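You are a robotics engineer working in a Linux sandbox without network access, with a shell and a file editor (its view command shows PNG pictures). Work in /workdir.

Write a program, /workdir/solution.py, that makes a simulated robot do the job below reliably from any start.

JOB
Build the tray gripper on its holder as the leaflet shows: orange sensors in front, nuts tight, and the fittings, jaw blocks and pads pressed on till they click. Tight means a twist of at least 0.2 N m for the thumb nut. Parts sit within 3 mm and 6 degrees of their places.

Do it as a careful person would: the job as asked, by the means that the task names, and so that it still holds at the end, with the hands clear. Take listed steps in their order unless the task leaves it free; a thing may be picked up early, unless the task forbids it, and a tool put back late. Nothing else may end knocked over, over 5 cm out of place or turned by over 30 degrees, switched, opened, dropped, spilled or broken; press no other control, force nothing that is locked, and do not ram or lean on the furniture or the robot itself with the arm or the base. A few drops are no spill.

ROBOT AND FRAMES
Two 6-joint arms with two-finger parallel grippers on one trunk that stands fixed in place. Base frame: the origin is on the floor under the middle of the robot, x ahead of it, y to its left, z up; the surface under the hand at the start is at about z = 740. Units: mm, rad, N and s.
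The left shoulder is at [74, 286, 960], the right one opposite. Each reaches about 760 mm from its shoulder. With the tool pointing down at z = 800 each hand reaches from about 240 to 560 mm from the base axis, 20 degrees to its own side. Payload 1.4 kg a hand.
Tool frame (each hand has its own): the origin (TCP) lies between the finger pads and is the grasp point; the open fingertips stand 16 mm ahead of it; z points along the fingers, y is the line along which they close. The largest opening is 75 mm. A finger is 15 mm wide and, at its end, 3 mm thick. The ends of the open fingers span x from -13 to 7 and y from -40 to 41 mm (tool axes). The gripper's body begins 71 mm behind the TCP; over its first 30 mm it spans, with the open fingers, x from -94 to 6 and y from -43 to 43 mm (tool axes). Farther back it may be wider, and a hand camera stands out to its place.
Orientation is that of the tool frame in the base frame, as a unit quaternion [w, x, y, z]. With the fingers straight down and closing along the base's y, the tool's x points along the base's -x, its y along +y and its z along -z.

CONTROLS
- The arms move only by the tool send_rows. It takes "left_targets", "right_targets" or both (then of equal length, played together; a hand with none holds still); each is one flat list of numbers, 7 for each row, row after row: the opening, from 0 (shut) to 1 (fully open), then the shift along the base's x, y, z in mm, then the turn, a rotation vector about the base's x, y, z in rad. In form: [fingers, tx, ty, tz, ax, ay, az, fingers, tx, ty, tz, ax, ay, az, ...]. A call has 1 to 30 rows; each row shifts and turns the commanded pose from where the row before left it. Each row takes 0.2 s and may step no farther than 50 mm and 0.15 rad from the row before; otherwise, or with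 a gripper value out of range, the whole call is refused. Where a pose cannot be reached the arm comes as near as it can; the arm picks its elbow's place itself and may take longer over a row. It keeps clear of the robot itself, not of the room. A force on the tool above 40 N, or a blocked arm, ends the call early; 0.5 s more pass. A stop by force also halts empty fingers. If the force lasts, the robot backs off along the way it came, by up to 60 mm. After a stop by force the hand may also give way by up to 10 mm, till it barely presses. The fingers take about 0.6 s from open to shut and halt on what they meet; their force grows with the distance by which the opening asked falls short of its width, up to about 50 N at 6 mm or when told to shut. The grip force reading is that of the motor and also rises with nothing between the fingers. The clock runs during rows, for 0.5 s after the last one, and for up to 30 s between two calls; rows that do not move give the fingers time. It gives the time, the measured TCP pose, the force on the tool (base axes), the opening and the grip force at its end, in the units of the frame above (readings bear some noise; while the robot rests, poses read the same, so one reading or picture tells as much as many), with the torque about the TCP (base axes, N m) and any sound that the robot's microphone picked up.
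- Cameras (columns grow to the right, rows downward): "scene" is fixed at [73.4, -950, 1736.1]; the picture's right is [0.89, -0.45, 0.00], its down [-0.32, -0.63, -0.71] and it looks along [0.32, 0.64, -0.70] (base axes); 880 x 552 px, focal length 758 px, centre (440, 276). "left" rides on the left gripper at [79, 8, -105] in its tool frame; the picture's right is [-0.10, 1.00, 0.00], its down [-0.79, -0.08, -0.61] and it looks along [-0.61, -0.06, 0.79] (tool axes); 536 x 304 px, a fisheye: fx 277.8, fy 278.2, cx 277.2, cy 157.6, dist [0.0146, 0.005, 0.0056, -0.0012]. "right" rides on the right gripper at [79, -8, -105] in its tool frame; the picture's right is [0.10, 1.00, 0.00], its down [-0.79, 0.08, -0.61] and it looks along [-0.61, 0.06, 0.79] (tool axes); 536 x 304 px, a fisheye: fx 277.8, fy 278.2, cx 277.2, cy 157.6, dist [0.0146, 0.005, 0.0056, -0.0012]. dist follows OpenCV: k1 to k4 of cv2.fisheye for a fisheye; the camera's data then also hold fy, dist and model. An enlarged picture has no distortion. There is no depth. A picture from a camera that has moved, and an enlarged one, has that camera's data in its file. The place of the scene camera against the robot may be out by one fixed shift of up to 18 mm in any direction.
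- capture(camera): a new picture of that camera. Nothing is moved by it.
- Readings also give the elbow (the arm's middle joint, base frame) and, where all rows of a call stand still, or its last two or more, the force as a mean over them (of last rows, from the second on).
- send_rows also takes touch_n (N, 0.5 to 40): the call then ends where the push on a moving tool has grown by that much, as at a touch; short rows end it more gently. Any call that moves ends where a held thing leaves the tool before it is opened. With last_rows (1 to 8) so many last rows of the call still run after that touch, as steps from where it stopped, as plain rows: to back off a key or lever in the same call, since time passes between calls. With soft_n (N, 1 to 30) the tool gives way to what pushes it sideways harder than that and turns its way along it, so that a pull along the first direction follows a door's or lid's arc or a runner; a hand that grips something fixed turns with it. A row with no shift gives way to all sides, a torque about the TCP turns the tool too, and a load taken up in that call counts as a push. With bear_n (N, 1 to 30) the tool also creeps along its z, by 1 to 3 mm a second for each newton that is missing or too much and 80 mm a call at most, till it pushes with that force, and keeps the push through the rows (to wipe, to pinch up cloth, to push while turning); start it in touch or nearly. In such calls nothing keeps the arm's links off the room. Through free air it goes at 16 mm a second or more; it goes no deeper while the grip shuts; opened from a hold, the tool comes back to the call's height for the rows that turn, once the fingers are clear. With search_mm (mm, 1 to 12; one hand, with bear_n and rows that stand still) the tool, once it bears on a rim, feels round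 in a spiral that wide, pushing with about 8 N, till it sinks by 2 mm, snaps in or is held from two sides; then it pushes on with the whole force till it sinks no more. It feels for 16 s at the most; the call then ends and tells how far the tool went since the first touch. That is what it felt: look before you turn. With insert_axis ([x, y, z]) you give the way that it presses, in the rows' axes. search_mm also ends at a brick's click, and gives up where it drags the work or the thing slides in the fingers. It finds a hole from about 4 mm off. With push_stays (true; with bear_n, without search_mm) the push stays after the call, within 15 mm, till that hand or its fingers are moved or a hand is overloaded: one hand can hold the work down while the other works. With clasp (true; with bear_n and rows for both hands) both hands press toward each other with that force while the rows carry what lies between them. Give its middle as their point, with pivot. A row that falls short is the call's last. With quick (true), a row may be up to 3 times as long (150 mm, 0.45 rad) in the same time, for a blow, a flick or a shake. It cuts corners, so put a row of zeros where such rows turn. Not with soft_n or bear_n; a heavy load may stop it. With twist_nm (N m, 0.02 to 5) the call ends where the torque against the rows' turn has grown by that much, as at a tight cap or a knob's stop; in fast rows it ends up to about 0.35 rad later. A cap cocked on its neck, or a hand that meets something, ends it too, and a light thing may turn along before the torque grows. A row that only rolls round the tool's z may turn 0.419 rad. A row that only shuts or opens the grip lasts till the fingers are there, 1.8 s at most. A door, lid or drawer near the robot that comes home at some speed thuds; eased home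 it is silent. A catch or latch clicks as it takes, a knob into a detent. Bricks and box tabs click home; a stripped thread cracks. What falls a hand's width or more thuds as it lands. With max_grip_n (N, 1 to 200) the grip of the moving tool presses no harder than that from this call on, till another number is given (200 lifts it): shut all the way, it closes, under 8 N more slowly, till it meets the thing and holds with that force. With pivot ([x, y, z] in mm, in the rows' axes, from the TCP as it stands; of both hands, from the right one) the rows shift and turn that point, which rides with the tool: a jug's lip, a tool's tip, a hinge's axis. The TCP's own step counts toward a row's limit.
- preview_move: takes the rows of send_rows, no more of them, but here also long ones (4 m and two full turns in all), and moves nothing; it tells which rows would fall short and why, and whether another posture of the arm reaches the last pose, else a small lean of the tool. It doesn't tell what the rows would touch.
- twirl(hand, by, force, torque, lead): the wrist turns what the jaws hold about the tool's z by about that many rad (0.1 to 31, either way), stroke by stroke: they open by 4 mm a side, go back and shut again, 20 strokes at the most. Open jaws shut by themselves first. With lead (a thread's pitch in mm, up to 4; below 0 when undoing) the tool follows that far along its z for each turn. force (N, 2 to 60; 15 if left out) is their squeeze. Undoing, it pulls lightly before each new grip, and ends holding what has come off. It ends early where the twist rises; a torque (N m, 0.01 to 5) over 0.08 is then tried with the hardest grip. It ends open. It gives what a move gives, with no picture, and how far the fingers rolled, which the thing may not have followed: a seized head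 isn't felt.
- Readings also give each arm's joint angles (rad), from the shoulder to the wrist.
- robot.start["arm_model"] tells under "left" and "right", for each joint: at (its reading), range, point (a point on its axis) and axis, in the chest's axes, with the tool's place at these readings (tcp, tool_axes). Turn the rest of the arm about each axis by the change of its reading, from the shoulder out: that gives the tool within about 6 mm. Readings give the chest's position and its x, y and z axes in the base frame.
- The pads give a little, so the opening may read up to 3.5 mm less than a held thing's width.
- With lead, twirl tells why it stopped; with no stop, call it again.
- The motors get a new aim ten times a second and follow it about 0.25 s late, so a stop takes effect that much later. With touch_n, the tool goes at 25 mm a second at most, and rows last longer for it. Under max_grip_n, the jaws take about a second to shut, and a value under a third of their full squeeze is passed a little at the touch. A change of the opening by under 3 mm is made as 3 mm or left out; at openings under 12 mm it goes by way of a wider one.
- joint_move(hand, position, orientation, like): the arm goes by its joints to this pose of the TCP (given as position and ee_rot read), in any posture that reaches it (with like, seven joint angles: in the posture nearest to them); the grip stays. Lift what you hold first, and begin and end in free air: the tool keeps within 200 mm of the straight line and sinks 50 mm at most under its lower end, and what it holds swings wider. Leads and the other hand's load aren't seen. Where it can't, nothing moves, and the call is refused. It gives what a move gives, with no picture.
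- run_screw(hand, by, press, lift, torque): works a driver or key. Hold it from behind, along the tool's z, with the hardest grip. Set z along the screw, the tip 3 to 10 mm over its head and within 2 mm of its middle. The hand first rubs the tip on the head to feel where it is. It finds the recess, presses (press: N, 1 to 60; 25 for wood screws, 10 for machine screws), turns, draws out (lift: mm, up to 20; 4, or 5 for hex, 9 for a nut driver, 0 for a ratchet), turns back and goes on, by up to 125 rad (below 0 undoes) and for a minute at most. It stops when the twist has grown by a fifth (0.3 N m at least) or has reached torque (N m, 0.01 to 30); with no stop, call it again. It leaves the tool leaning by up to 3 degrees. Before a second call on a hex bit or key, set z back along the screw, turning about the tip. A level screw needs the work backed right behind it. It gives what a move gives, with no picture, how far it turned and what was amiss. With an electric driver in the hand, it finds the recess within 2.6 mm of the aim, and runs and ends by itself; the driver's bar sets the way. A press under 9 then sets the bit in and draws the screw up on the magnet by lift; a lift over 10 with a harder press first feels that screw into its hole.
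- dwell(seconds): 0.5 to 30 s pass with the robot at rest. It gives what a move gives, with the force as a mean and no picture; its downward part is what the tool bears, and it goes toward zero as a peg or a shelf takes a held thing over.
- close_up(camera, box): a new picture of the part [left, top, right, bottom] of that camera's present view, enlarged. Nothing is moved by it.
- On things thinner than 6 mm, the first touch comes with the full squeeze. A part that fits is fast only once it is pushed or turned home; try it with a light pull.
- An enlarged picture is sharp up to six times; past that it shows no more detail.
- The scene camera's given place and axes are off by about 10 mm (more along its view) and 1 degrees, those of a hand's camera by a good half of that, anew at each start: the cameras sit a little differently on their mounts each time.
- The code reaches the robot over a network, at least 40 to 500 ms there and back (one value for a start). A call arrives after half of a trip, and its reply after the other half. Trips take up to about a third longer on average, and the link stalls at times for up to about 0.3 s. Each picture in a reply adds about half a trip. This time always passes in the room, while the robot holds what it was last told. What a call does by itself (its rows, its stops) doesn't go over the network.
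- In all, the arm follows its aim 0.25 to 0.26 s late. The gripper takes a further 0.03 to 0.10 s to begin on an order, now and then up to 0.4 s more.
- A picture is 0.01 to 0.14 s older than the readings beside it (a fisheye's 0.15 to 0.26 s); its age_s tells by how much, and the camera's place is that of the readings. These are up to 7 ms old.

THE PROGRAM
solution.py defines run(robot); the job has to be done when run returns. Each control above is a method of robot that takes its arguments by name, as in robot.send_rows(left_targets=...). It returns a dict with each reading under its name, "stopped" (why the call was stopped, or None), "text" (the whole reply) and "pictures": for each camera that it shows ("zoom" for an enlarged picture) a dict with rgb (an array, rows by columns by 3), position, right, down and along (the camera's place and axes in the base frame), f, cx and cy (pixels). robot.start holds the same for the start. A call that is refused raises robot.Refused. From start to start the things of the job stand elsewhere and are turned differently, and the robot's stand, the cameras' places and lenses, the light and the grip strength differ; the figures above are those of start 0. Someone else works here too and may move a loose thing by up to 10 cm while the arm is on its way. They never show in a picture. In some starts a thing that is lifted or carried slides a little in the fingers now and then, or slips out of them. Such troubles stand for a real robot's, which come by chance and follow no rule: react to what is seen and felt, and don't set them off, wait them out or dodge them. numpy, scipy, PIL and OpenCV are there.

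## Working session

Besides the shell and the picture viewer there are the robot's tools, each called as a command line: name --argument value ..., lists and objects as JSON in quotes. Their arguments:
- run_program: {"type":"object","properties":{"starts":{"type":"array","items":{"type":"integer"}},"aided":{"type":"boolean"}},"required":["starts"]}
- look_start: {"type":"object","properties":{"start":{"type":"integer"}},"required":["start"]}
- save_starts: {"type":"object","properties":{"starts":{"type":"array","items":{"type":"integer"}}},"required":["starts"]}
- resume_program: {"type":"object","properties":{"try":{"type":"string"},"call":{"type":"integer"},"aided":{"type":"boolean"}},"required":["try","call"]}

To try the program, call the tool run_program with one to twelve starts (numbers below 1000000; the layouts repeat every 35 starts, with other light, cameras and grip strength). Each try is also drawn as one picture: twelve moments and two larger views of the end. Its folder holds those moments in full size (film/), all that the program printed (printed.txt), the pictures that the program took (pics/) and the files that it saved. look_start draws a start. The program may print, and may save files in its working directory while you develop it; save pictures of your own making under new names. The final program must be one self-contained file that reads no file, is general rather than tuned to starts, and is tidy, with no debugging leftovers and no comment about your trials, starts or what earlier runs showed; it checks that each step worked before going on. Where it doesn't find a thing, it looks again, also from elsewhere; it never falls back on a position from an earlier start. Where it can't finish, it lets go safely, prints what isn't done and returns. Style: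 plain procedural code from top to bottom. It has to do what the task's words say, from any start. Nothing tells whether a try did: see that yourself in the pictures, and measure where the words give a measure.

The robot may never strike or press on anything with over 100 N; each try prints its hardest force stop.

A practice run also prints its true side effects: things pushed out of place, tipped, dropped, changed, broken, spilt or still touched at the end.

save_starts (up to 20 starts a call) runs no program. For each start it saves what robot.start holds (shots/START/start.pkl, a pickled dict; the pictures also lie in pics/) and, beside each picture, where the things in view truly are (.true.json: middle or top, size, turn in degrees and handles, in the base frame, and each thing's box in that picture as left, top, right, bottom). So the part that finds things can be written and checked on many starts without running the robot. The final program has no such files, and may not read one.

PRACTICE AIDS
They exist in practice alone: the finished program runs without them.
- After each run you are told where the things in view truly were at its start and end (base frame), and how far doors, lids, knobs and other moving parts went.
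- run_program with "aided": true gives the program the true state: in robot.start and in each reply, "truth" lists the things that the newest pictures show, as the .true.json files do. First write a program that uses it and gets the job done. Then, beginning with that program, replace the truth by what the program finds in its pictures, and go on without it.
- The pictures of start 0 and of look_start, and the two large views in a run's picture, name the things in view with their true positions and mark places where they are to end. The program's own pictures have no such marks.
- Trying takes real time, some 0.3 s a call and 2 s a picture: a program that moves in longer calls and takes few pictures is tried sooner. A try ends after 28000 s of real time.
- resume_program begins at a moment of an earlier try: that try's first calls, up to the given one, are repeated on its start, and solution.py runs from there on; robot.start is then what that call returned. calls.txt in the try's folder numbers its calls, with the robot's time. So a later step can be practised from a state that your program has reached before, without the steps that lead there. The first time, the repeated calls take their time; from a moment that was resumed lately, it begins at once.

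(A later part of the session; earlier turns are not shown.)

run_program --starts '[20,21,22,23,24,25,26,27,28,29,30,31]'

```text
start 20: the program ran to its end; ended at 1242 s after 814 calls; force stops 0; side effects: none; picture: runs/029_start20/film.png
truly, at the start (base frame, mm): adapter plate middle [391.0, 266.0, 745.0], turned 144.0 degrees; gripper head middle [272.0, 328.0, 760.0], turned -96.0 degrees; dowel pin middle [437.0, -343.0, 755.0], turned -138.0 degrees; finger plate middle [490.0, -93.0, 799.0], turned -90.0 degrees; lock pin middle [435.0, -224.0, 764.0], turned 90.0 degrees; tray sensor middle [301.0, -204.0, 768.0], turned -90.0 degrees; rubber buffer middle [532.0, 11.0, 757.0], turned -148.0 degrees; dowel pin middle [377.0, -400.0, 755.0], turned -138.0 degrees; finger plate middle [490.0, -137.0, 799.0], turned -90.0 degrees; lock pin middle [435.0, -276.0, 764.0], turned 90.0 degrees; tray sensor middle [349.0, -204.0, 768.0], turned -90.0 degrees; rubber buffer middle [227.0, -179.0, 756.0], turned 30.0 degrees; thumb nut middle [295.0, 99.0, 747.0], turned -61.0 degrees; air fitting middle [301.0, -156.0, 763.0], turned -90.0 degrees; jaw block middle [509.0, 241.0, 752.0], turned 148.0 degrees; finger pad middle [534.0, -228.0, 749.0], turned 71.0 degrees
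truly, at the end (base frame, mm): adapter plate middle [429.0, 101.0, 785.0], turned -90.0 degrees; gripper head middle [430.0, 100.0, 810.0], turned -91.0 degrees; finger plate middle [431.0, 174.0, 889.0], turned -91.0 degrees; lock pin middle [431.0, 183.0, 844.0], turned 176.0 degrees; tray sensor middle [384.0, 176.0, 865.0], turned -91.0 degrees; rubber buffer middle [478.0, 174.0, 858.0], turned -136.0 degrees; finger plate middle [429.0, 25.0, 889.0], turned -90.0 degrees; lock pin middle [429.0, 17.0, 844.0], turned 9.0 degrees; tray sensor middle [382.0, 24.0, 865.0], turned -90.0 degrees; rubber buffer middle [476.0, 26.0, 858.0], turned 83.0 degrees; thumb nut middle [430.0, 58.0, 829.0], turned -94.0 degrees; air fitting middle [424.0, 86.0, 827.0], turned -91.0 degrees; jaw block middle [431.0, 175.0, 838.0], turned 89.0 degrees; finger pad middle [429.0, 25.0, 943.0], turned 90.0 degrees; thumb nut middle [430.0, 142.0, 829.0], turned -35.0 degrees; air fitting middle [424.0, 114.0, 827.0], turned -106.0 degrees
The tray gripper is built.

start 21: the program ran to its end; ended at 1611 s after 805 calls; force stops 0; side effects: none; picture: runs/029_start21/film.png
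truly, at the start (base frame, mm): adapter plate middle [505.0, 107.0, 745.0], turned 77.0 degrees; gripper head middle [420.0, 119.0, 760.0], turned 86.0 degrees; dowel pin middle [481.0, -187.0, 755.0], turned 63.0 degrees; finger plate middle [590.0, -243.0, 799.0], turned -90.0 degrees; lock pin middle [535.0, -374.0, 764.0], turned 90.0 degrees; tray sensor middle [401.0, -354.0, 768.0], turned -90.0 degrees; rubber buffer middle [596.0, -519.0, 757.0], turned -16.0 degrees; dowel pin middle [348.0, -144.0, 755.0], turned 112.0 degrees; finger plate middle [590.0, -287.0, 799.0], turned -90.0 degrees; lock pin middle [535.0, -426.0, 764.0], turned 90.0 degrees; tray sensor middle [449.0, -354.0, 768.0], turned -90.0 degrees; rubber buffer middle [662.0, -396.0, 756.0], turned 55.0 degrees; thumb nut middle [395.0, -45.0, 747.0], turned -11.0 degrees; air fitting middle [401.0, -306.0, 763.0], turned -90.0 degrees; jaw block middle [623.0, 122.0, 752.0], turned -96.0 degrees; finger pad middle [655.0, -330.0, 749.0], turned -102.0 degrees
truly, at the end (base frame, mm): adapter plate middle [530.0, -50.0, 785.0], turned -90.0 degrees; gripper head middle [530.0, -50.0, 810.0], turned -90.0 degrees; finger plate middle [590.0, -243.0, 799.0], turned -90.0 degrees; lock pin middle [535.0, -374.0, 764.0], turned 90.0 degrees; tray sensor middle [401.0, -354.0, 768.0], turned -90.0 degrees; rubber buffer middle [577.0, -125.0, 858.0], turned 0.0 degrees; finger plate middle [590.0, -287.0, 799.0], turned -90.0 degrees; lock pin middle [535.0, -426.0, 764.0], turned 90.0 degrees; tray sensor middle [449.0, -354.0, 768.0], turned -90.0 degrees; rubber buffer middle [643.0, -215.0, 748.0], turned 67.0 degrees; thumb nut middle [530.0, -92.0, 829.0], turned -45.0 degrees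; air fitting middle [524.0, -36.0, 827.0], turned -90.0 degrees; jaw block middle [531.0, 25.0, 838.0], turned -91.0 degrees; finger pad middle [655.0, -330.0, 749.0], turned -102.0 degrees; thumb nut middle [530.0, -8.0, 829.0], turned 29.0 degrees; air fitting middle [524.0, -64.0, 827.0], turned -76.0 degrees
Not in place: buffer, sensor, sensor, plate, plate, pin, pin, pad, pad

start 22: the program ran to its end; ended at 2182 s after 1012 calls; force stops 0; side effects: none; picture: runs/029_start22/film.png
truly, at the start (base frame, mm): adapter plate middle [642.0, 61.0, 745.0], turned 83.0 degrees; gripper head middle [488.0, 446.0, 760.0], turned -101.0 degrees; dowel pin middle [616.0, 186.0, 755.0], turned 126.0 degrees; finger plate middle [590.0, -93.0, 799.0], turned -90.0 degrees; lock pin middle [535.0, -224.0, 764.0], turned 90.0 degrees; tray sensor middle [401.0, -204.0, 768.0], turned -90.0 degrees; rubber buffer middle [514.0, -336.0, 757.0], turned 138.0 degrees; dowel pin middle [388.0, -351.0, 755.0], turned 21.0 degrees; finger plate middle [590.0, -136.0, 799.0], turned -90.0 degrees; lock pin middle [535.0, -276.0, 764.0], turned 90.0 degrees; tray sensor middle [449.0, -204.0, 768.0], turned -90.0 degrees; rubber buffer middle [373.0, -83.0, 756.0], turned -135.0 degrees; thumb nut middle [462.0, 151.0, 747.0], turned -103.0 degrees; air fitting middle [401.0, -156.0, 763.0], turned -90.0 degrees; jaw block middle [547.0, 271.0, 756.0], turned -64.0 degrees; finger pad middle [746.0, -95.0, 749.0], turned 7.0 degrees
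truly, at the end (base frame, mm): adapter plate middle [530.0, 100.0, 785.0], turned -90.0 degrees; gripper head middle [530.0, 100.0, 810.0], turned -90.0 degrees; dowel pin middle [545.0, 87.0, 783.0], turned 126.0 degrees; finger plate middle [529.0, 177.0, 889.0], turned -90.0 degrees; tray sensor middle [482.0, 176.0, 865.0], turned -92.0 degrees; rubber buffer middle [576.0, 175.0, 858.0], turned -144.0 degrees; finger plate middle [530.0, 26.0, 889.0], turned -91.0 degrees; lock pin middle [530.0, 14.0, 844.0], turned 167.0 degrees; tray sensor middle [483.0, 26.0, 865.0], turned -90.0 degrees; rubber buffer middle [577.0, 25.0, 858.0], turned -136.0 degrees; thumb nut middle [530.0, 142.0, 829.0], turned -148.0 degrees; air fitting middle [524.0, 86.0, 827.0], turned -89.0 degrees; jaw block middle [530.0, 25.0, 838.0], turned -91.0 degrees; finger pad middle [746.0, -95.0, 749.0], turned 7.0 degrees; thumb nut middle [530.0, 58.0, 829.0], turned 2.0 degrees; air fitting middle [523.0, 114.0, 827.0], turned -98.0 degrees
Not in place: pad

start 23: the program ran to its end; ended at 1284 s after 815 calls; force stops 0; side effects: none; picture: runs/029_start23/film.png
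truly, at the start (base frame, mm): adapter plate middle [554.0, 349.0, 745.0], turned 172.0 degrees; gripper head middle [408.0, 333.0, 760.0], turned -114.0 degrees; dowel pin middle [410.0, -46.0, 755.0], turned -121.0 degrees; finger plate middle [540.0, -143.0, 799.0], turned -90.0 degrees; lock pin middle [485.0, -274.0, 764.0], turned 90.0 degrees; tray sensor middle [351.0, -254.0, 768.0], turned -90.0 degrees; rubber buffer middle [301.0, -34.0, 757.0], turned 21.0 degrees; dowel pin middle [540.0, -64.0, 755.0], turned 146.0 degrees; finger plate middle [540.0, -186.0, 799.0], turned -90.0 degrees; lock pin middle [485.0, -326.0, 764.0], turned 90.0 degrees; tray sensor middle [399.0, -254.0, 768.0], turned -90.0 degrees; rubber buffer middle [669.0, -22.0, 756.0], turned -113.0 degrees; thumb nut middle [343.0, 191.0, 747.0], turned 100.0 degrees; air fitting middle [351.0, -206.0, 763.0], turned -90.0 degrees; jaw block middle [628.0, 203.0, 756.0], turned -97.0 degrees; finger pad middle [682.0, -272.0, 749.0], turned -74.0 degrees
truly, at the end (base frame, mm): adapter plate middle [479.0, 51.0, 785.0], turned -90.0 degrees; gripper head middle [479.0, 51.0, 810.0], turned -90.0 degrees; dowel pin middle [495.0, 37.0, 783.0], turned -118.0 degrees; finger plate middle [479.0, 126.0, 889.0], turned -90.0 degrees; lock pin middle [479.0, 134.0, 844.0], turned 3.0 degrees; tray sensor middle [432.0, 126.0, 865.0], turned -91.0 degrees; rubber buffer middle [527.0, -24.0, 858.0], turned -24.0 degrees; dowel pin middle [495.0, 63.0, 783.0], turned 150.0 degrees; finger plate middle [480.0, -24.0, 889.0], turned -89.0 degrees; lock pin middle [480.0, -32.0, 844.0], turned 171.0 degrees; tray sensor middle [433.0, -25.0, 865.0], turned -90.0 degrees; rubber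 buffer middle [526.0, 125.0, 858.0], turned -68.0 degrees; thumb nut middle [480.0, 92.0, 829.0], turned 53.0 degrees; air fitting middle [473.0, 65.0, 827.0], turned 2.0 degrees; jaw block middle [479.0, 126.0, 838.0], turned -90.0 degrees; finger pad middle [479.0, 126.0, 943.0], turned 89.0 degrees
The tray gripper is built.

start 24: the program ran to its end; ended at 1324 s after 772 calls; force stops 0; side effects: none; picture: runs/029_start24/film.png
truly, at the start (base frame, mm): adapter plate middle [355.0, 62.0, 745.0], turned 165.0 degrees; gripper head middle [524.0, 84.0, 760.0], turned -10.0 degrees; dowel pin middle [447.0, -183.0, 755.0], turned -5.0 degrees; finger plate middle [540.0, -243.0, 799.0], turned -90.0 degrees; lock pin middle [485.0, -374.0, 764.0], turned 90.0 degrees; tray sensor middle [351.0, -354.0, 768.0], turned -90.0 degrees; rubber buffer middle [298.0, -475.0, 757.0], turned -76.0 degrees; dowel pin middle [462.0, -326.0, 755.0], turned 91.0 degrees; finger plate middle [540.0, -287.0, 799.0], turned -90.0 degrees; lock pin middle [485.0, -426.0, 764.0], turned 90.0 degrees; tray sensor middle [399.0, -354.0, 768.0], turned -90.0 degrees; rubber buffer middle [333.0, -453.0, 748.0], turned -173.0 degrees; thumb nut middle [402.0, -134.0, 747.0], turned -79.0 degrees; air fitting middle [351.0, -306.0, 763.0], turned -90.0 degrees; jaw block middle [532.0, 156.0, 756.0], turned -88.0 degrees; finger pad middle [637.0, -345.0, 749.0], turned 172.0 degrees
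truly, at the end (base frame, mm): adapter plate middle [480.0, -50.0, 785.0], turned -90.0 degrees; gripper head middle [480.0, -51.0, 810.0], turned -90.0 degrees; dowel pin middle [495.0, -63.0, 783.0], turned -10.0 degrees; finger plate middle [481.0, 24.0, 889.0], turned -89.0 degrees; lock pin middle [480.0, 32.0, 844.0], turned 178.0 degrees; tray sensor middle [433.0, 24.0, 865.0], turned -13.0 degrees; rubber buffer middle [527.0, -126.0, 858.0], turned 2.0 degrees; dowel pin middle [495.0, -37.0, 783.0], turned 101.0 degrees; finger plate middle [480.0, -126.0, 889.0], turned -90.0 degrees; lock pin middle [481.0, -133.0, 844.0], turned 170.0 degrees; tray sensor middle [433.0, -126.0, 865.0], turned -92.0 degrees; rubber buffer middle [527.0, 25.0, 858.0], turned -60.0 degrees; thumb nut middle [480.0, -8.0, 829.0], turned -115.0 degrees; air fitting middle [474.0, -37.0, 827.0], turned -28.0 degrees; jaw block middle [480.0, -126.0, 838.0], turned -90.0 degrees; finger pad middle [481.0, 24.0, 943.0], turned 91.0 degrees
The tray gripper is built.

start 25: the program ran to its end; ended at 1312 s after 720 calls; force stops 0; side effects: none; picture: runs/029_start25/film.png
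truly, at the start (base frame, mm): adapter plate middle [356.0, 291.0, 745.0], turned -58.0 degrees; gripper head middle [361.0, 166.0, 760.0], turned 3.0 degrees; dowel pin middle [574.0, -25.0, 755.0], turned 156.0 degrees; finger plate middle [490.0, -143.0, 799.0], turned -90.0 degrees; lock pin middle [435.0, -274.0, 764.0], turned 90.0 degrees; tray sensor middle [301.0, -254.0, 768.0], turned -90.0 degrees; rubber buffer middle [455.0, -77.0, 757.0], turned 69.0 degrees; dowel pin middle [569.0, -112.0, 755.0], turned 137.0 degrees; finger plate middle [490.0, -186.0, 799.0], turned -90.0 degrees; lock pin middle [435.0, -326.0, 764.0], turned 90.0 degrees; tray sensor middle [349.0, -254.0, 768.0], turned -90.0 degrees; rubber buffer middle [668.0, -143.0, 756.0], turned 48.0 degrees; thumb nut middle [324.0, -36.0, 747.0], turned -83.0 degrees; air fitting middle [301.0, -206.0, 763.0], turned -90.0 degrees; jaw block middle [565.0, 61.0, 752.0], turned 176.0 degrees; finger pad middle [641.0, -241.0, 749.0], turned -54.0 degrees
truly, at the end (base frame, mm): adapter plate middle [430.0, 51.0, 785.0], turned -90.0 degrees; gripper head middle [430.0, 51.0, 810.0], turned -90.0 degrees; finger plate middle [430.0, 125.0, 889.0], turned -90.0 degrees; lock pin middle [430.0, 134.0, 844.0], turned 170.0 degrees; tray sensor middle [383.0, 126.0, 865.0], turned -89.0 degrees; rubber buffer middle [477.0, 126.0, 858.0], turned 71.0 degrees; finger plate middle [430.0, -24.0, 889.0], turned -90.0 degrees; lock pin middle [429.0, -32.0, 844.0], turned 11.0 degrees; tray sensor middle [383.0, -24.0, 865.0], turned -90.0 degrees; rubber buffer middle [476.0, -24.0, 858.0], turned 50.0 degrees; thumb nut middle [430.0, 8.0, 829.0], turned -116.0 degrees; air fitting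 middle [424.0, 65.0, 827.0], turned -115.0 degrees; jaw block middle [430.0, 126.0, 838.0], turned -90.0 degrees; finger pad middle [430.0, 124.0, 943.0], turned -90.0 degrees; thumb nut middle [430.0, 92.0, 829.0], turned -88.0 degrees; air fitting middle [424.0, 37.0, 827.0], turned -54.0 degrees
The tray gripper is built.

start 26: the program ran to its end; ended at 1257 s after 776 calls; force stops 0; side effects: none; picture: runs/029_start26/film.png
truly, at the start (base frame, mm): adapter plate middle [390.0, 363.0, 745.0], turned 96.0 degrees; gripper head middle [258.0, 386.0, 760.0], turned -93.0 degrees; dowel pin middle [273.0, -175.0, 755.0], turned -21.0 degrees; finger plate middle [490.0, -93.0, 799.0], turned -90.0 degrees; lock pin middle [435.0, -224.0, 764.0], turned 90.0 degrees; tray sensor middle [301.0, -204.0, 768.0], turned -90.0 degrees; rubber buffer middle [331.0, 60.0, 757.0], turned 143.0 degrees; dowel pin middle [460.0, -374.0, 755.0], turned 7.0 degrees; finger plate middle [490.0, -137.0, 799.0], turned -90.0 degrees; lock pin middle [435.0, -276.0, 764.0], turned 90.0 degrees; tray sensor middle [349.0, -204.0, 768.0], turned -90.0 degrees; rubber buffer middle [551.0, -246.0, 756.0], turned -58.0 degrees; thumb nut middle [358.0, 239.0, 747.0], turned -40.0 degrees; air fitting middle [301.0, -156.0, 763.0], turned -90.0 degrees; jaw block middle [522.0, 292.0, 756.0], turned -81.0 degrees; finger pad middle [526.0, -199.0, 749.0], turned -94.0 degrees
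truly, at the end (base frame, mm): adapter plate middle [431.0, 99.0, 785.0], turned -90.0 degrees; gripper head middle [430.0, 100.0, 810.0], turned -91.0 degrees; dowel pin middle [445.0, 87.0, 783.0], turned -11.0 degrees; finger plate middle [430.0, 175.0, 889.0], turned -91.0 degrees; lock pin middle [431.0, 183.0, 844.0], turned 176.0 degrees; tray sensor middle [384.0, 176.0, 865.0], turned -90.0 degrees; rubber buffer middle [477.0, 175.0, 858.0], turned 165.0 degrees; dowel pin middle [445.0, 113.0, 783.0], turned 9.0 degrees; finger plate middle [429.0, 25.0, 889.0], turned -91.0 degrees; lock pin middle [429.0, 17.0, 844.0], turned 8.0 degrees; tray sensor middle [382.0, 26.0, 865.0], turned -89.0 degrees; rubber buffer middle [476.0, 25.0, 858.0], turned -55.0 degrees; thumb nut middle [430.0, 58.0, 829.0], turned -56.0 degrees; air fitting middle [424.0, 86.0, 827.0], turned -92.0 degrees; jaw block middle [429.0, 25.0, 838.0], turned -91.0 degrees; finger pad middle [429.0, 25.0, 943.0], turned -91.0 degrees
The tray gripper is built.

start 27: the program ran to its end; ended at 2951 s after 1686 calls; force stops 15, the hardest at 40 N; side effects: none; picture: runs/029_start27/film.png
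truly, at the start (base frame, mm): adapter plate middle [531.0, 342.0, 745.0], turned 139.0 degrees; gripper head middle [428.0, 158.0, 760.0], turned -51.0 degrees; dowel pin middle [454.0, 15.0, 755.0], turned -150.0 degrees; finger plate middle [590.0, -193.0, 799.0], turned -90.0 degrees; lock pin middle [535.0, -324.0, 764.0], turned 90.0 degrees; tray sensor middle [401.0, -304.0, 768.0], turned -90.0 degrees; rubber buffer middle [576.0, -164.0, 757.0], turned -112.0 degrees; dowel pin middle [505.0, -127.0, 755.0], turned -53.0 degrees; finger plate middle [590.0, -237.0, 799.0], turned -90.0 degrees; lock pin middle [535.0, -376.0, 764.0], turned 90.0 degrees; tray sensor middle [449.0, -304.0, 768.0], turned -90.0 degrees; rubber buffer middle [444.0, -465.0, 756.0], turned 138.0 degrees; thumb nut middle [413.0, -15.0, 747.0], turned -98.0 degrees; air fitting middle [401.0, -256.0, 763.0], turned -90.0 degrees; jaw block middle [637.0, 152.0, 756.0], turned -122.0 degrees; finger pad middle [668.0, -284.0, 749.0], turned -87.0 degrees
truly, at the end (base frame, mm): adapter plate middle [530.0, 0.0, 785.0], turned -90.0 degrees; gripper head middle [530.0, 1.0, 810.0], turned -89.0 degrees; finger plate middle [530.0, 76.0, 889.0], turned -90.0 degrees; lock pin middle [529.0, 84.0, 844.0], turned 179.0 degrees; tray sensor middle [482.0, 76.0, 865.0], turned 15.0 degrees; rubber buffer middle [578.0, -74.0, 858.0], turned 56.0 degrees; finger plate middle [531.0, -74.0, 889.0], turned -90.0 degrees; lock pin middle [530.0, -82.0, 844.0], turned 170.0 degrees; tray sensor middle [484.0, -74.0, 865.0], turned -90.0 degrees; rubber buffer middle [576.0, 76.0, 858.0], turned 133.0 degrees; thumb nut middle [530.0, -42.0, 829.0], turned 28.0 degrees; air fitting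 middle [524.0, 15.0, 827.0], turned 30.0 degrees; jaw block middle [531.0, -74.0, 838.0], turned -90.0 degrees; finger pad middle [531.0, -74.0, 943.0], turned -89.0 degrees; thumb nut middle [530.0, 42.0, 829.0], turned -136.0 degrees; air fitting middle [524.0, -13.0, 827.0], turned -90.0 degrees
The tray gripper is built.

start 28: the program ran to its end; ended at 1640 s after 808 calls; force stops 0; side effects: none; picture: runs/029_start28/film.png
truly, at the start (base frame, mm): adapter plate middle [473.0, 294.0, 745.0], turned 50.0 degrees; gripper head middle [274.0, 246.0, 760.0], turned 125.0 degrees; dowel pin middle [433.0, -366.0, 755.0], turned -44.0 degrees; finger plate middle [440.0, -243.0, 799.0], turned -90.0 degrees; lock pin middle [385.0, -374.0, 764.0], turned 90.0 degrees; tray sensor middle [251.0, -354.0, 768.0], turned -90.0 degrees; rubber buffer middle [189.0, -305.0, 757.0], turned -86.0 degrees; dowel pin middle [319.0, -484.0, 755.0], turned 85.0 degrees; finger plate middle [440.0, -287.0, 799.0], turned -90.0 degrees; lock pin middle [385.0, -426.0, 764.0], turned 90.0 degrees; tray sensor middle [299.0, -354.0, 768.0], turned -90.0 degrees; rubber buffer middle [200.0, -405.0, 756.0], turned 57.0 degrees; thumb nut middle [286.0, -72.0, 747.0], turned 111.0 degrees; air fitting middle [251.0, -306.0, 763.0], turned -90.0 degrees; jaw block middle [440.0, 124.0, 756.0], turned -80.0 degrees; finger pad middle [557.0, -360.0, 749.0], turned -49.0 degrees
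truly, at the end (base frame, mm): adapter plate middle [380.0, -49.0, 785.0], turned -91.0 degrees; gripper head middle [381.0, -50.0, 810.0], turned -90.0 degrees; finger plate middle [380.0, -125.0, 889.0], turned -90.0 degrees; lock pin middle [381.0, -133.0, 844.0], turned -9.0 degrees; tray sensor middle [334.0, 24.0, 865.0], turned -60.0 degrees; rubber buffer middle [427.0, 26.0, 858.0], turned -162.0 degrees; finger plate middle [380.0, 26.0, 889.0], turned -89.0 degrees; lock pin middle [381.0, 33.0, 844.0], turned -1.0 degrees; tray sensor middle [334.0, -125.0, 865.0], turned -91.0 degrees; rubber buffer middle [428.0, -125.0, 858.0], turned 20.0 degrees; thumb nut middle [380.0, -92.0, 829.0], turned 80.0 degrees; air fitting middle [375.0, -36.0, 827.0], turned -75.0 degrees; jaw block middle [381.0, -125.0, 838.0], turned -90.0 degrees; finger pad middle [380.0, 27.0, 943.0], turned -89.0 degrees; thumb nut middle [380.0, -8.0, 829.0], turned 57.0 degrees; air fitting middle [375.0, -64.0, 827.0], turned -52.0 degrees
The tray gripper is built.

start 29: the program ran to its end; ended at 1409 s after 855 calls; force stops 0; side effects: none; picture: runs/029_start29/film.png
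truly, at the start (base frame, mm): adapter plate middle [323.0, 379.0, 745.0], turned 8.0 degrees; gripper head middle [307.0, 525.0, 760.0], turned 114.0 degrees; dowel pin middle [276.0, 125.0, 755.0], turned 127.0 degrees; finger plate middle [490.0, -43.0, 799.0], turned -90.0 degrees; lock pin middle [435.0, -174.0, 764.0], turned 90.0 degrees; tray sensor middle [301.0, -154.0, 768.0], turned -90.0 degrees; rubber buffer middle [635.0, -163.0, 757.0], turned -151.0 degrees; dowel pin middle [573.0, 241.0, 755.0], turned 111.0 degrees; finger plate middle [490.0, -86.0, 799.0], turned -90.0 degrees; lock pin middle [435.0, -226.0, 764.0], turned 90.0 degrees; tray sensor middle [349.0, -154.0, 768.0], turned -90.0 degrees; rubber buffer middle [340.0, 108.0, 756.0], turned 177.0 degrees; thumb nut middle [322.0, 275.0, 747.0], turned -102.0 degrees; air fitting middle [301.0, -106.0, 763.0], turned -90.0 degrees; jaw block middle [457.0, 356.0, 752.0], turned 103.0 degrees; finger pad middle [567.0, -171.0, 749.0], turned -92.0 degrees
truly, at the end (base frame, mm): adapter plate middle [430.0, 150.0, 785.0], turned -90.0 degrees; gripper head middle [429.0, 151.0, 810.0], turned -90.0 degrees; finger plate middle [429.0, 75.0, 889.0], turned -90.0 degrees; lock pin middle [430.0, 234.0, 844.0], turned 178.0 degrees; tray sensor middle [383.0, 76.0, 865.0], turned -90.0 degrees; rubber buffer middle [476.0, 225.0, 858.0], turned -94.0 degrees; finger plate middle [429.0, 226.0, 889.0], turned -91.0 degrees; lock pin middle [429.0, 67.0, 844.0], turned 9.0 degrees; tray sensor middle [383.0, 226.0, 865.0], turned -74.0 degrees; rubber buffer middle [476.0, 75.0, 858.0], turned -171.0 degrees; thumb nut middle [430.0, 108.0, 829.0], turned -142.0 degrees; air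 fitting middle [423.0, 137.0, 827.0], turned -90.0 degrees; jaw block middle [429.0, 226.0, 838.0], turned 89.0 degrees; finger pad middle [429.0, 226.0, 943.0], turned 89.0 degrees; thumb nut middle [430.0, 192.0, 829.0], turned -98.0 degrees; air fitting middle [423.0, 165.0, 827.0], turned -61.0 degrees
The tray gripper is built.

start 30: the program ran to its end; ended at 1309 s after 760 calls; force stops 0; side effects: none; picture: runs/029_start30/film.png
truly, at the start (base frame, mm): adapter plate middle [326.0, 532.0, 745.0], turned 117.0 degrees; gripper head middle [337.0, 346.0, 760.0], turned -137.0 degrees; dowel pin middle [354.0, -274.0, 755.0], turned -75.0 degrees; finger plate middle [490.0, -43.0, 799.0], turned -90.0 degrees; lock pin middle [435.0, -174.0, 764.0], turned 90.0 degrees; tray sensor middle [301.0, -154.0, 768.0], turned -90.0 degrees; rubber buffer middle [271.0, -307.0, 757.0], turned 166.0 degrees; dowel pin middle [620.0, -259.0, 755.0], turned 19.0 degrees; finger plate middle [490.0, -86.0, 799.0], turned -90.0 degrees; lock pin middle [435.0, -226.0, 764.0], turned 90.0 degrees; tray sensor middle [349.0, -154.0, 768.0], turned -90.0 degrees; rubber buffer middle [245.0, -135.0, 756.0], turned -15.0 degrees; thumb nut middle [296.0, 159.0, 747.0], turned 124.0 degrees; air fitting middle [301.0, -106.0, 763.0], turned -90.0 degrees; jaw block middle [517.0, 346.0, 752.0], turned -99.0 degrees; finger pad middle [524.0, -142.0, 749.0], turned 39.0 degrees
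truly, at the end (base frame, mm): adapter plate middle [430.0, 151.0, 785.0], turned -90.0 degrees; gripper head middle [430.0, 150.0, 810.0], turned -90.0 degrees; dowel pin middle [445.0, 163.0, 784.0], turned -83.0 degrees; finger plate middle [430.0, 75.0, 889.0], turned -91.0 degrees; lock pin middle [430.0, 233.0, 844.0], turned 178.0 degrees; tray sensor middle [383.0, 76.0, 865.0], turned -92.0 degrees; rubber buffer middle [477.0, 226.0, 858.0], turned 176.0 degrees; finger plate middle [430.0, 224.0, 889.0], turned -90.0 degrees; lock pin middle [430.0, 67.0, 844.0], turned 0.0 degrees; tray sensor middle [383.0, 225.0, 865.0], turned -89.0 degrees; rubber buffer middle [477.0, 75.0, 858.0], turned 0.0 degrees; thumb nut middle [430.0, 192.0, 829.0], turned 65.0 degrees; air fitting middle [424.0, 136.0, 827.0], turned -90.0 degrees; jaw block middle [430.0, 75.0, 838.0], turned -91.0 degrees; finger pad middle [430.0, 223.0, 943.0], turned -90.0 degrees; thumb nut middle [430.0, 108.0, 829.0], turned 25.0 degrees
The tray gripper is built.

start 31: the program ran to its end; ended at 2192 s after 925 calls; force stops 0; side effects: none; picture: runs/029_start31/film.png
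truly, at the start (base frame, mm): adapter plate middle [394.0, 162.0, 745.0], turned -18.0 degrees; gripper head middle [387.0, 348.0, 760.0], turned -46.0 degrees; dowel pin middle [446.0, -105.0, 755.0], turned -130.0 degrees; finger plate middle [540.0, -193.0, 799.0], turned -90.0 degrees; lock pin middle [485.0, -324.0, 764.0], turned 90.0 degrees; tray sensor middle [351.0, -304.0, 768.0], turned -90.0 degrees; rubber buffer middle [293.0, -250.0, 757.0], turned 171.0 degrees; dowel pin middle [603.0, 47.0, 755.0], turned -45.0 degrees; finger plate middle [540.0, -236.0, 799.0], turned -90.0 degrees; lock pin middle [485.0, -376.0, 764.0], turned 90.0 degrees; tray sensor middle [399.0, -304.0, 768.0], turned -90.0 degrees; rubber buffer middle [462.0, -269.0, 756.0], turned 90.0 degrees; thumb nut middle [392.0, 11.0, 747.0], turned -113.0 degrees; air fitting middle [351.0, -256.0, 763.0], turned -90.0 degrees; jaw block middle [602.0, 158.0, 752.0], turned 111.0 degrees; finger pad middle [631.0, -298.0, 749.0], turned -65.0 degrees
truly, at the end (base frame, mm): adapter plate middle [479.0, 1.0, 785.0], turned -90.0 degrees; gripper head middle [479.0, 0.0, 810.0], turned -90.0 degrees; finger plate middle [480.0, 76.0, 889.0], turned -91.0 degrees; lock pin middle [480.0, 84.0, 844.0], turned 178.0 degrees; tray sensor middle [432.0, 76.0, 865.0], turned 0.0 degrees; rubber buffer middle [526.0, 75.0, 858.0], turned -179.0 degrees; finger plate middle [479.0, -75.0, 889.0], turned -90.0 degrees; lock pin middle [480.0, -83.0, 844.0], turned 170.0 degrees; tray sensor middle [433.0, -74.0, 865.0], turned -91.0 degrees; rubber buffer middle [526.0, -75.0, 858.0], turned 115.0 degrees; thumb nut middle [480.0, 42.0, 829.0], turned -177.0 degrees; air fitting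 middle [473.0, 14.0, 827.0], turned 16.0 degrees; jaw block middle [479.0, 75.0, 838.0], turned 89.0 degrees; finger pad middle [479.0, -75.0, 943.0], turned -89.0 degrees; thumb nut middle [480.0, -42.0, 829.0], turned -159.0 degrees; air fitting middle [474.0, -14.0, 827.0], turned -60.0 degrees
The tray gripper is built.
```

```bash
cd /workdir; cp solution.py dev/solution_029.py; ls runs/029_start21 runs/029_start21/film; ls runs/029_start21/pics | wc -l; tail -40 runs/029_start21/calls.txt | cut -c1-220
```

```text
runs/029_start21:
calls.txt
film
film.png
pics
printed.txt
solution.py

runs/029_start21/film:
00_0s.png
01_52s.png
02_98s.png
03_146s.png
04_229s.png
05_366s.png
06_568s.png
07_742s.png
08_914s.png
09_1073s.png
10_1325s.png
11_1611s.png
682
766 1503.6 s capture
767 1504.5 s close_up
768 1512.9 s send_rows
769 1513.3 s capture
770 1514.2 s close_up
771 1521.0 s send_rows
772 1521.5 s capture
773 1522.4 s close_up
774 1528.5 s send_rows
775 1529.0 s capture
776 1529.8 s close_up
777 1535.9 s send_rows
778 1536.4 s capture
779 1537.3 s close_up
780 1542.4 s send_rows
781 1542.8 s capture
782 1543.8 s close_up
783 1551.1 s send_rows
784 1551.5 s capture
785 1552.3 s close_up
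786 1558.9 s send_rows
787 1559.4 s capture
788 1560.3 s close_up
789 1566.6 s send_rows
790 1567.1 s capture
791 1568.0 s close_up
792 1575.3 s send_rows
793 1575.8 s capture
794 1576.7 s close_up
795 1577.5 s close_up
796 1583.8 s send_rows
797 1584.3 s capture
798 1585.1 s close_up
799 1586.0 s close_up
800 1589.9 s close_up
801 1593.1 s close_up
802 1601.7 s send_rows
803 1602.2 s capture
804 1603.0 s close_up
805 1611.4 s send_rows
```

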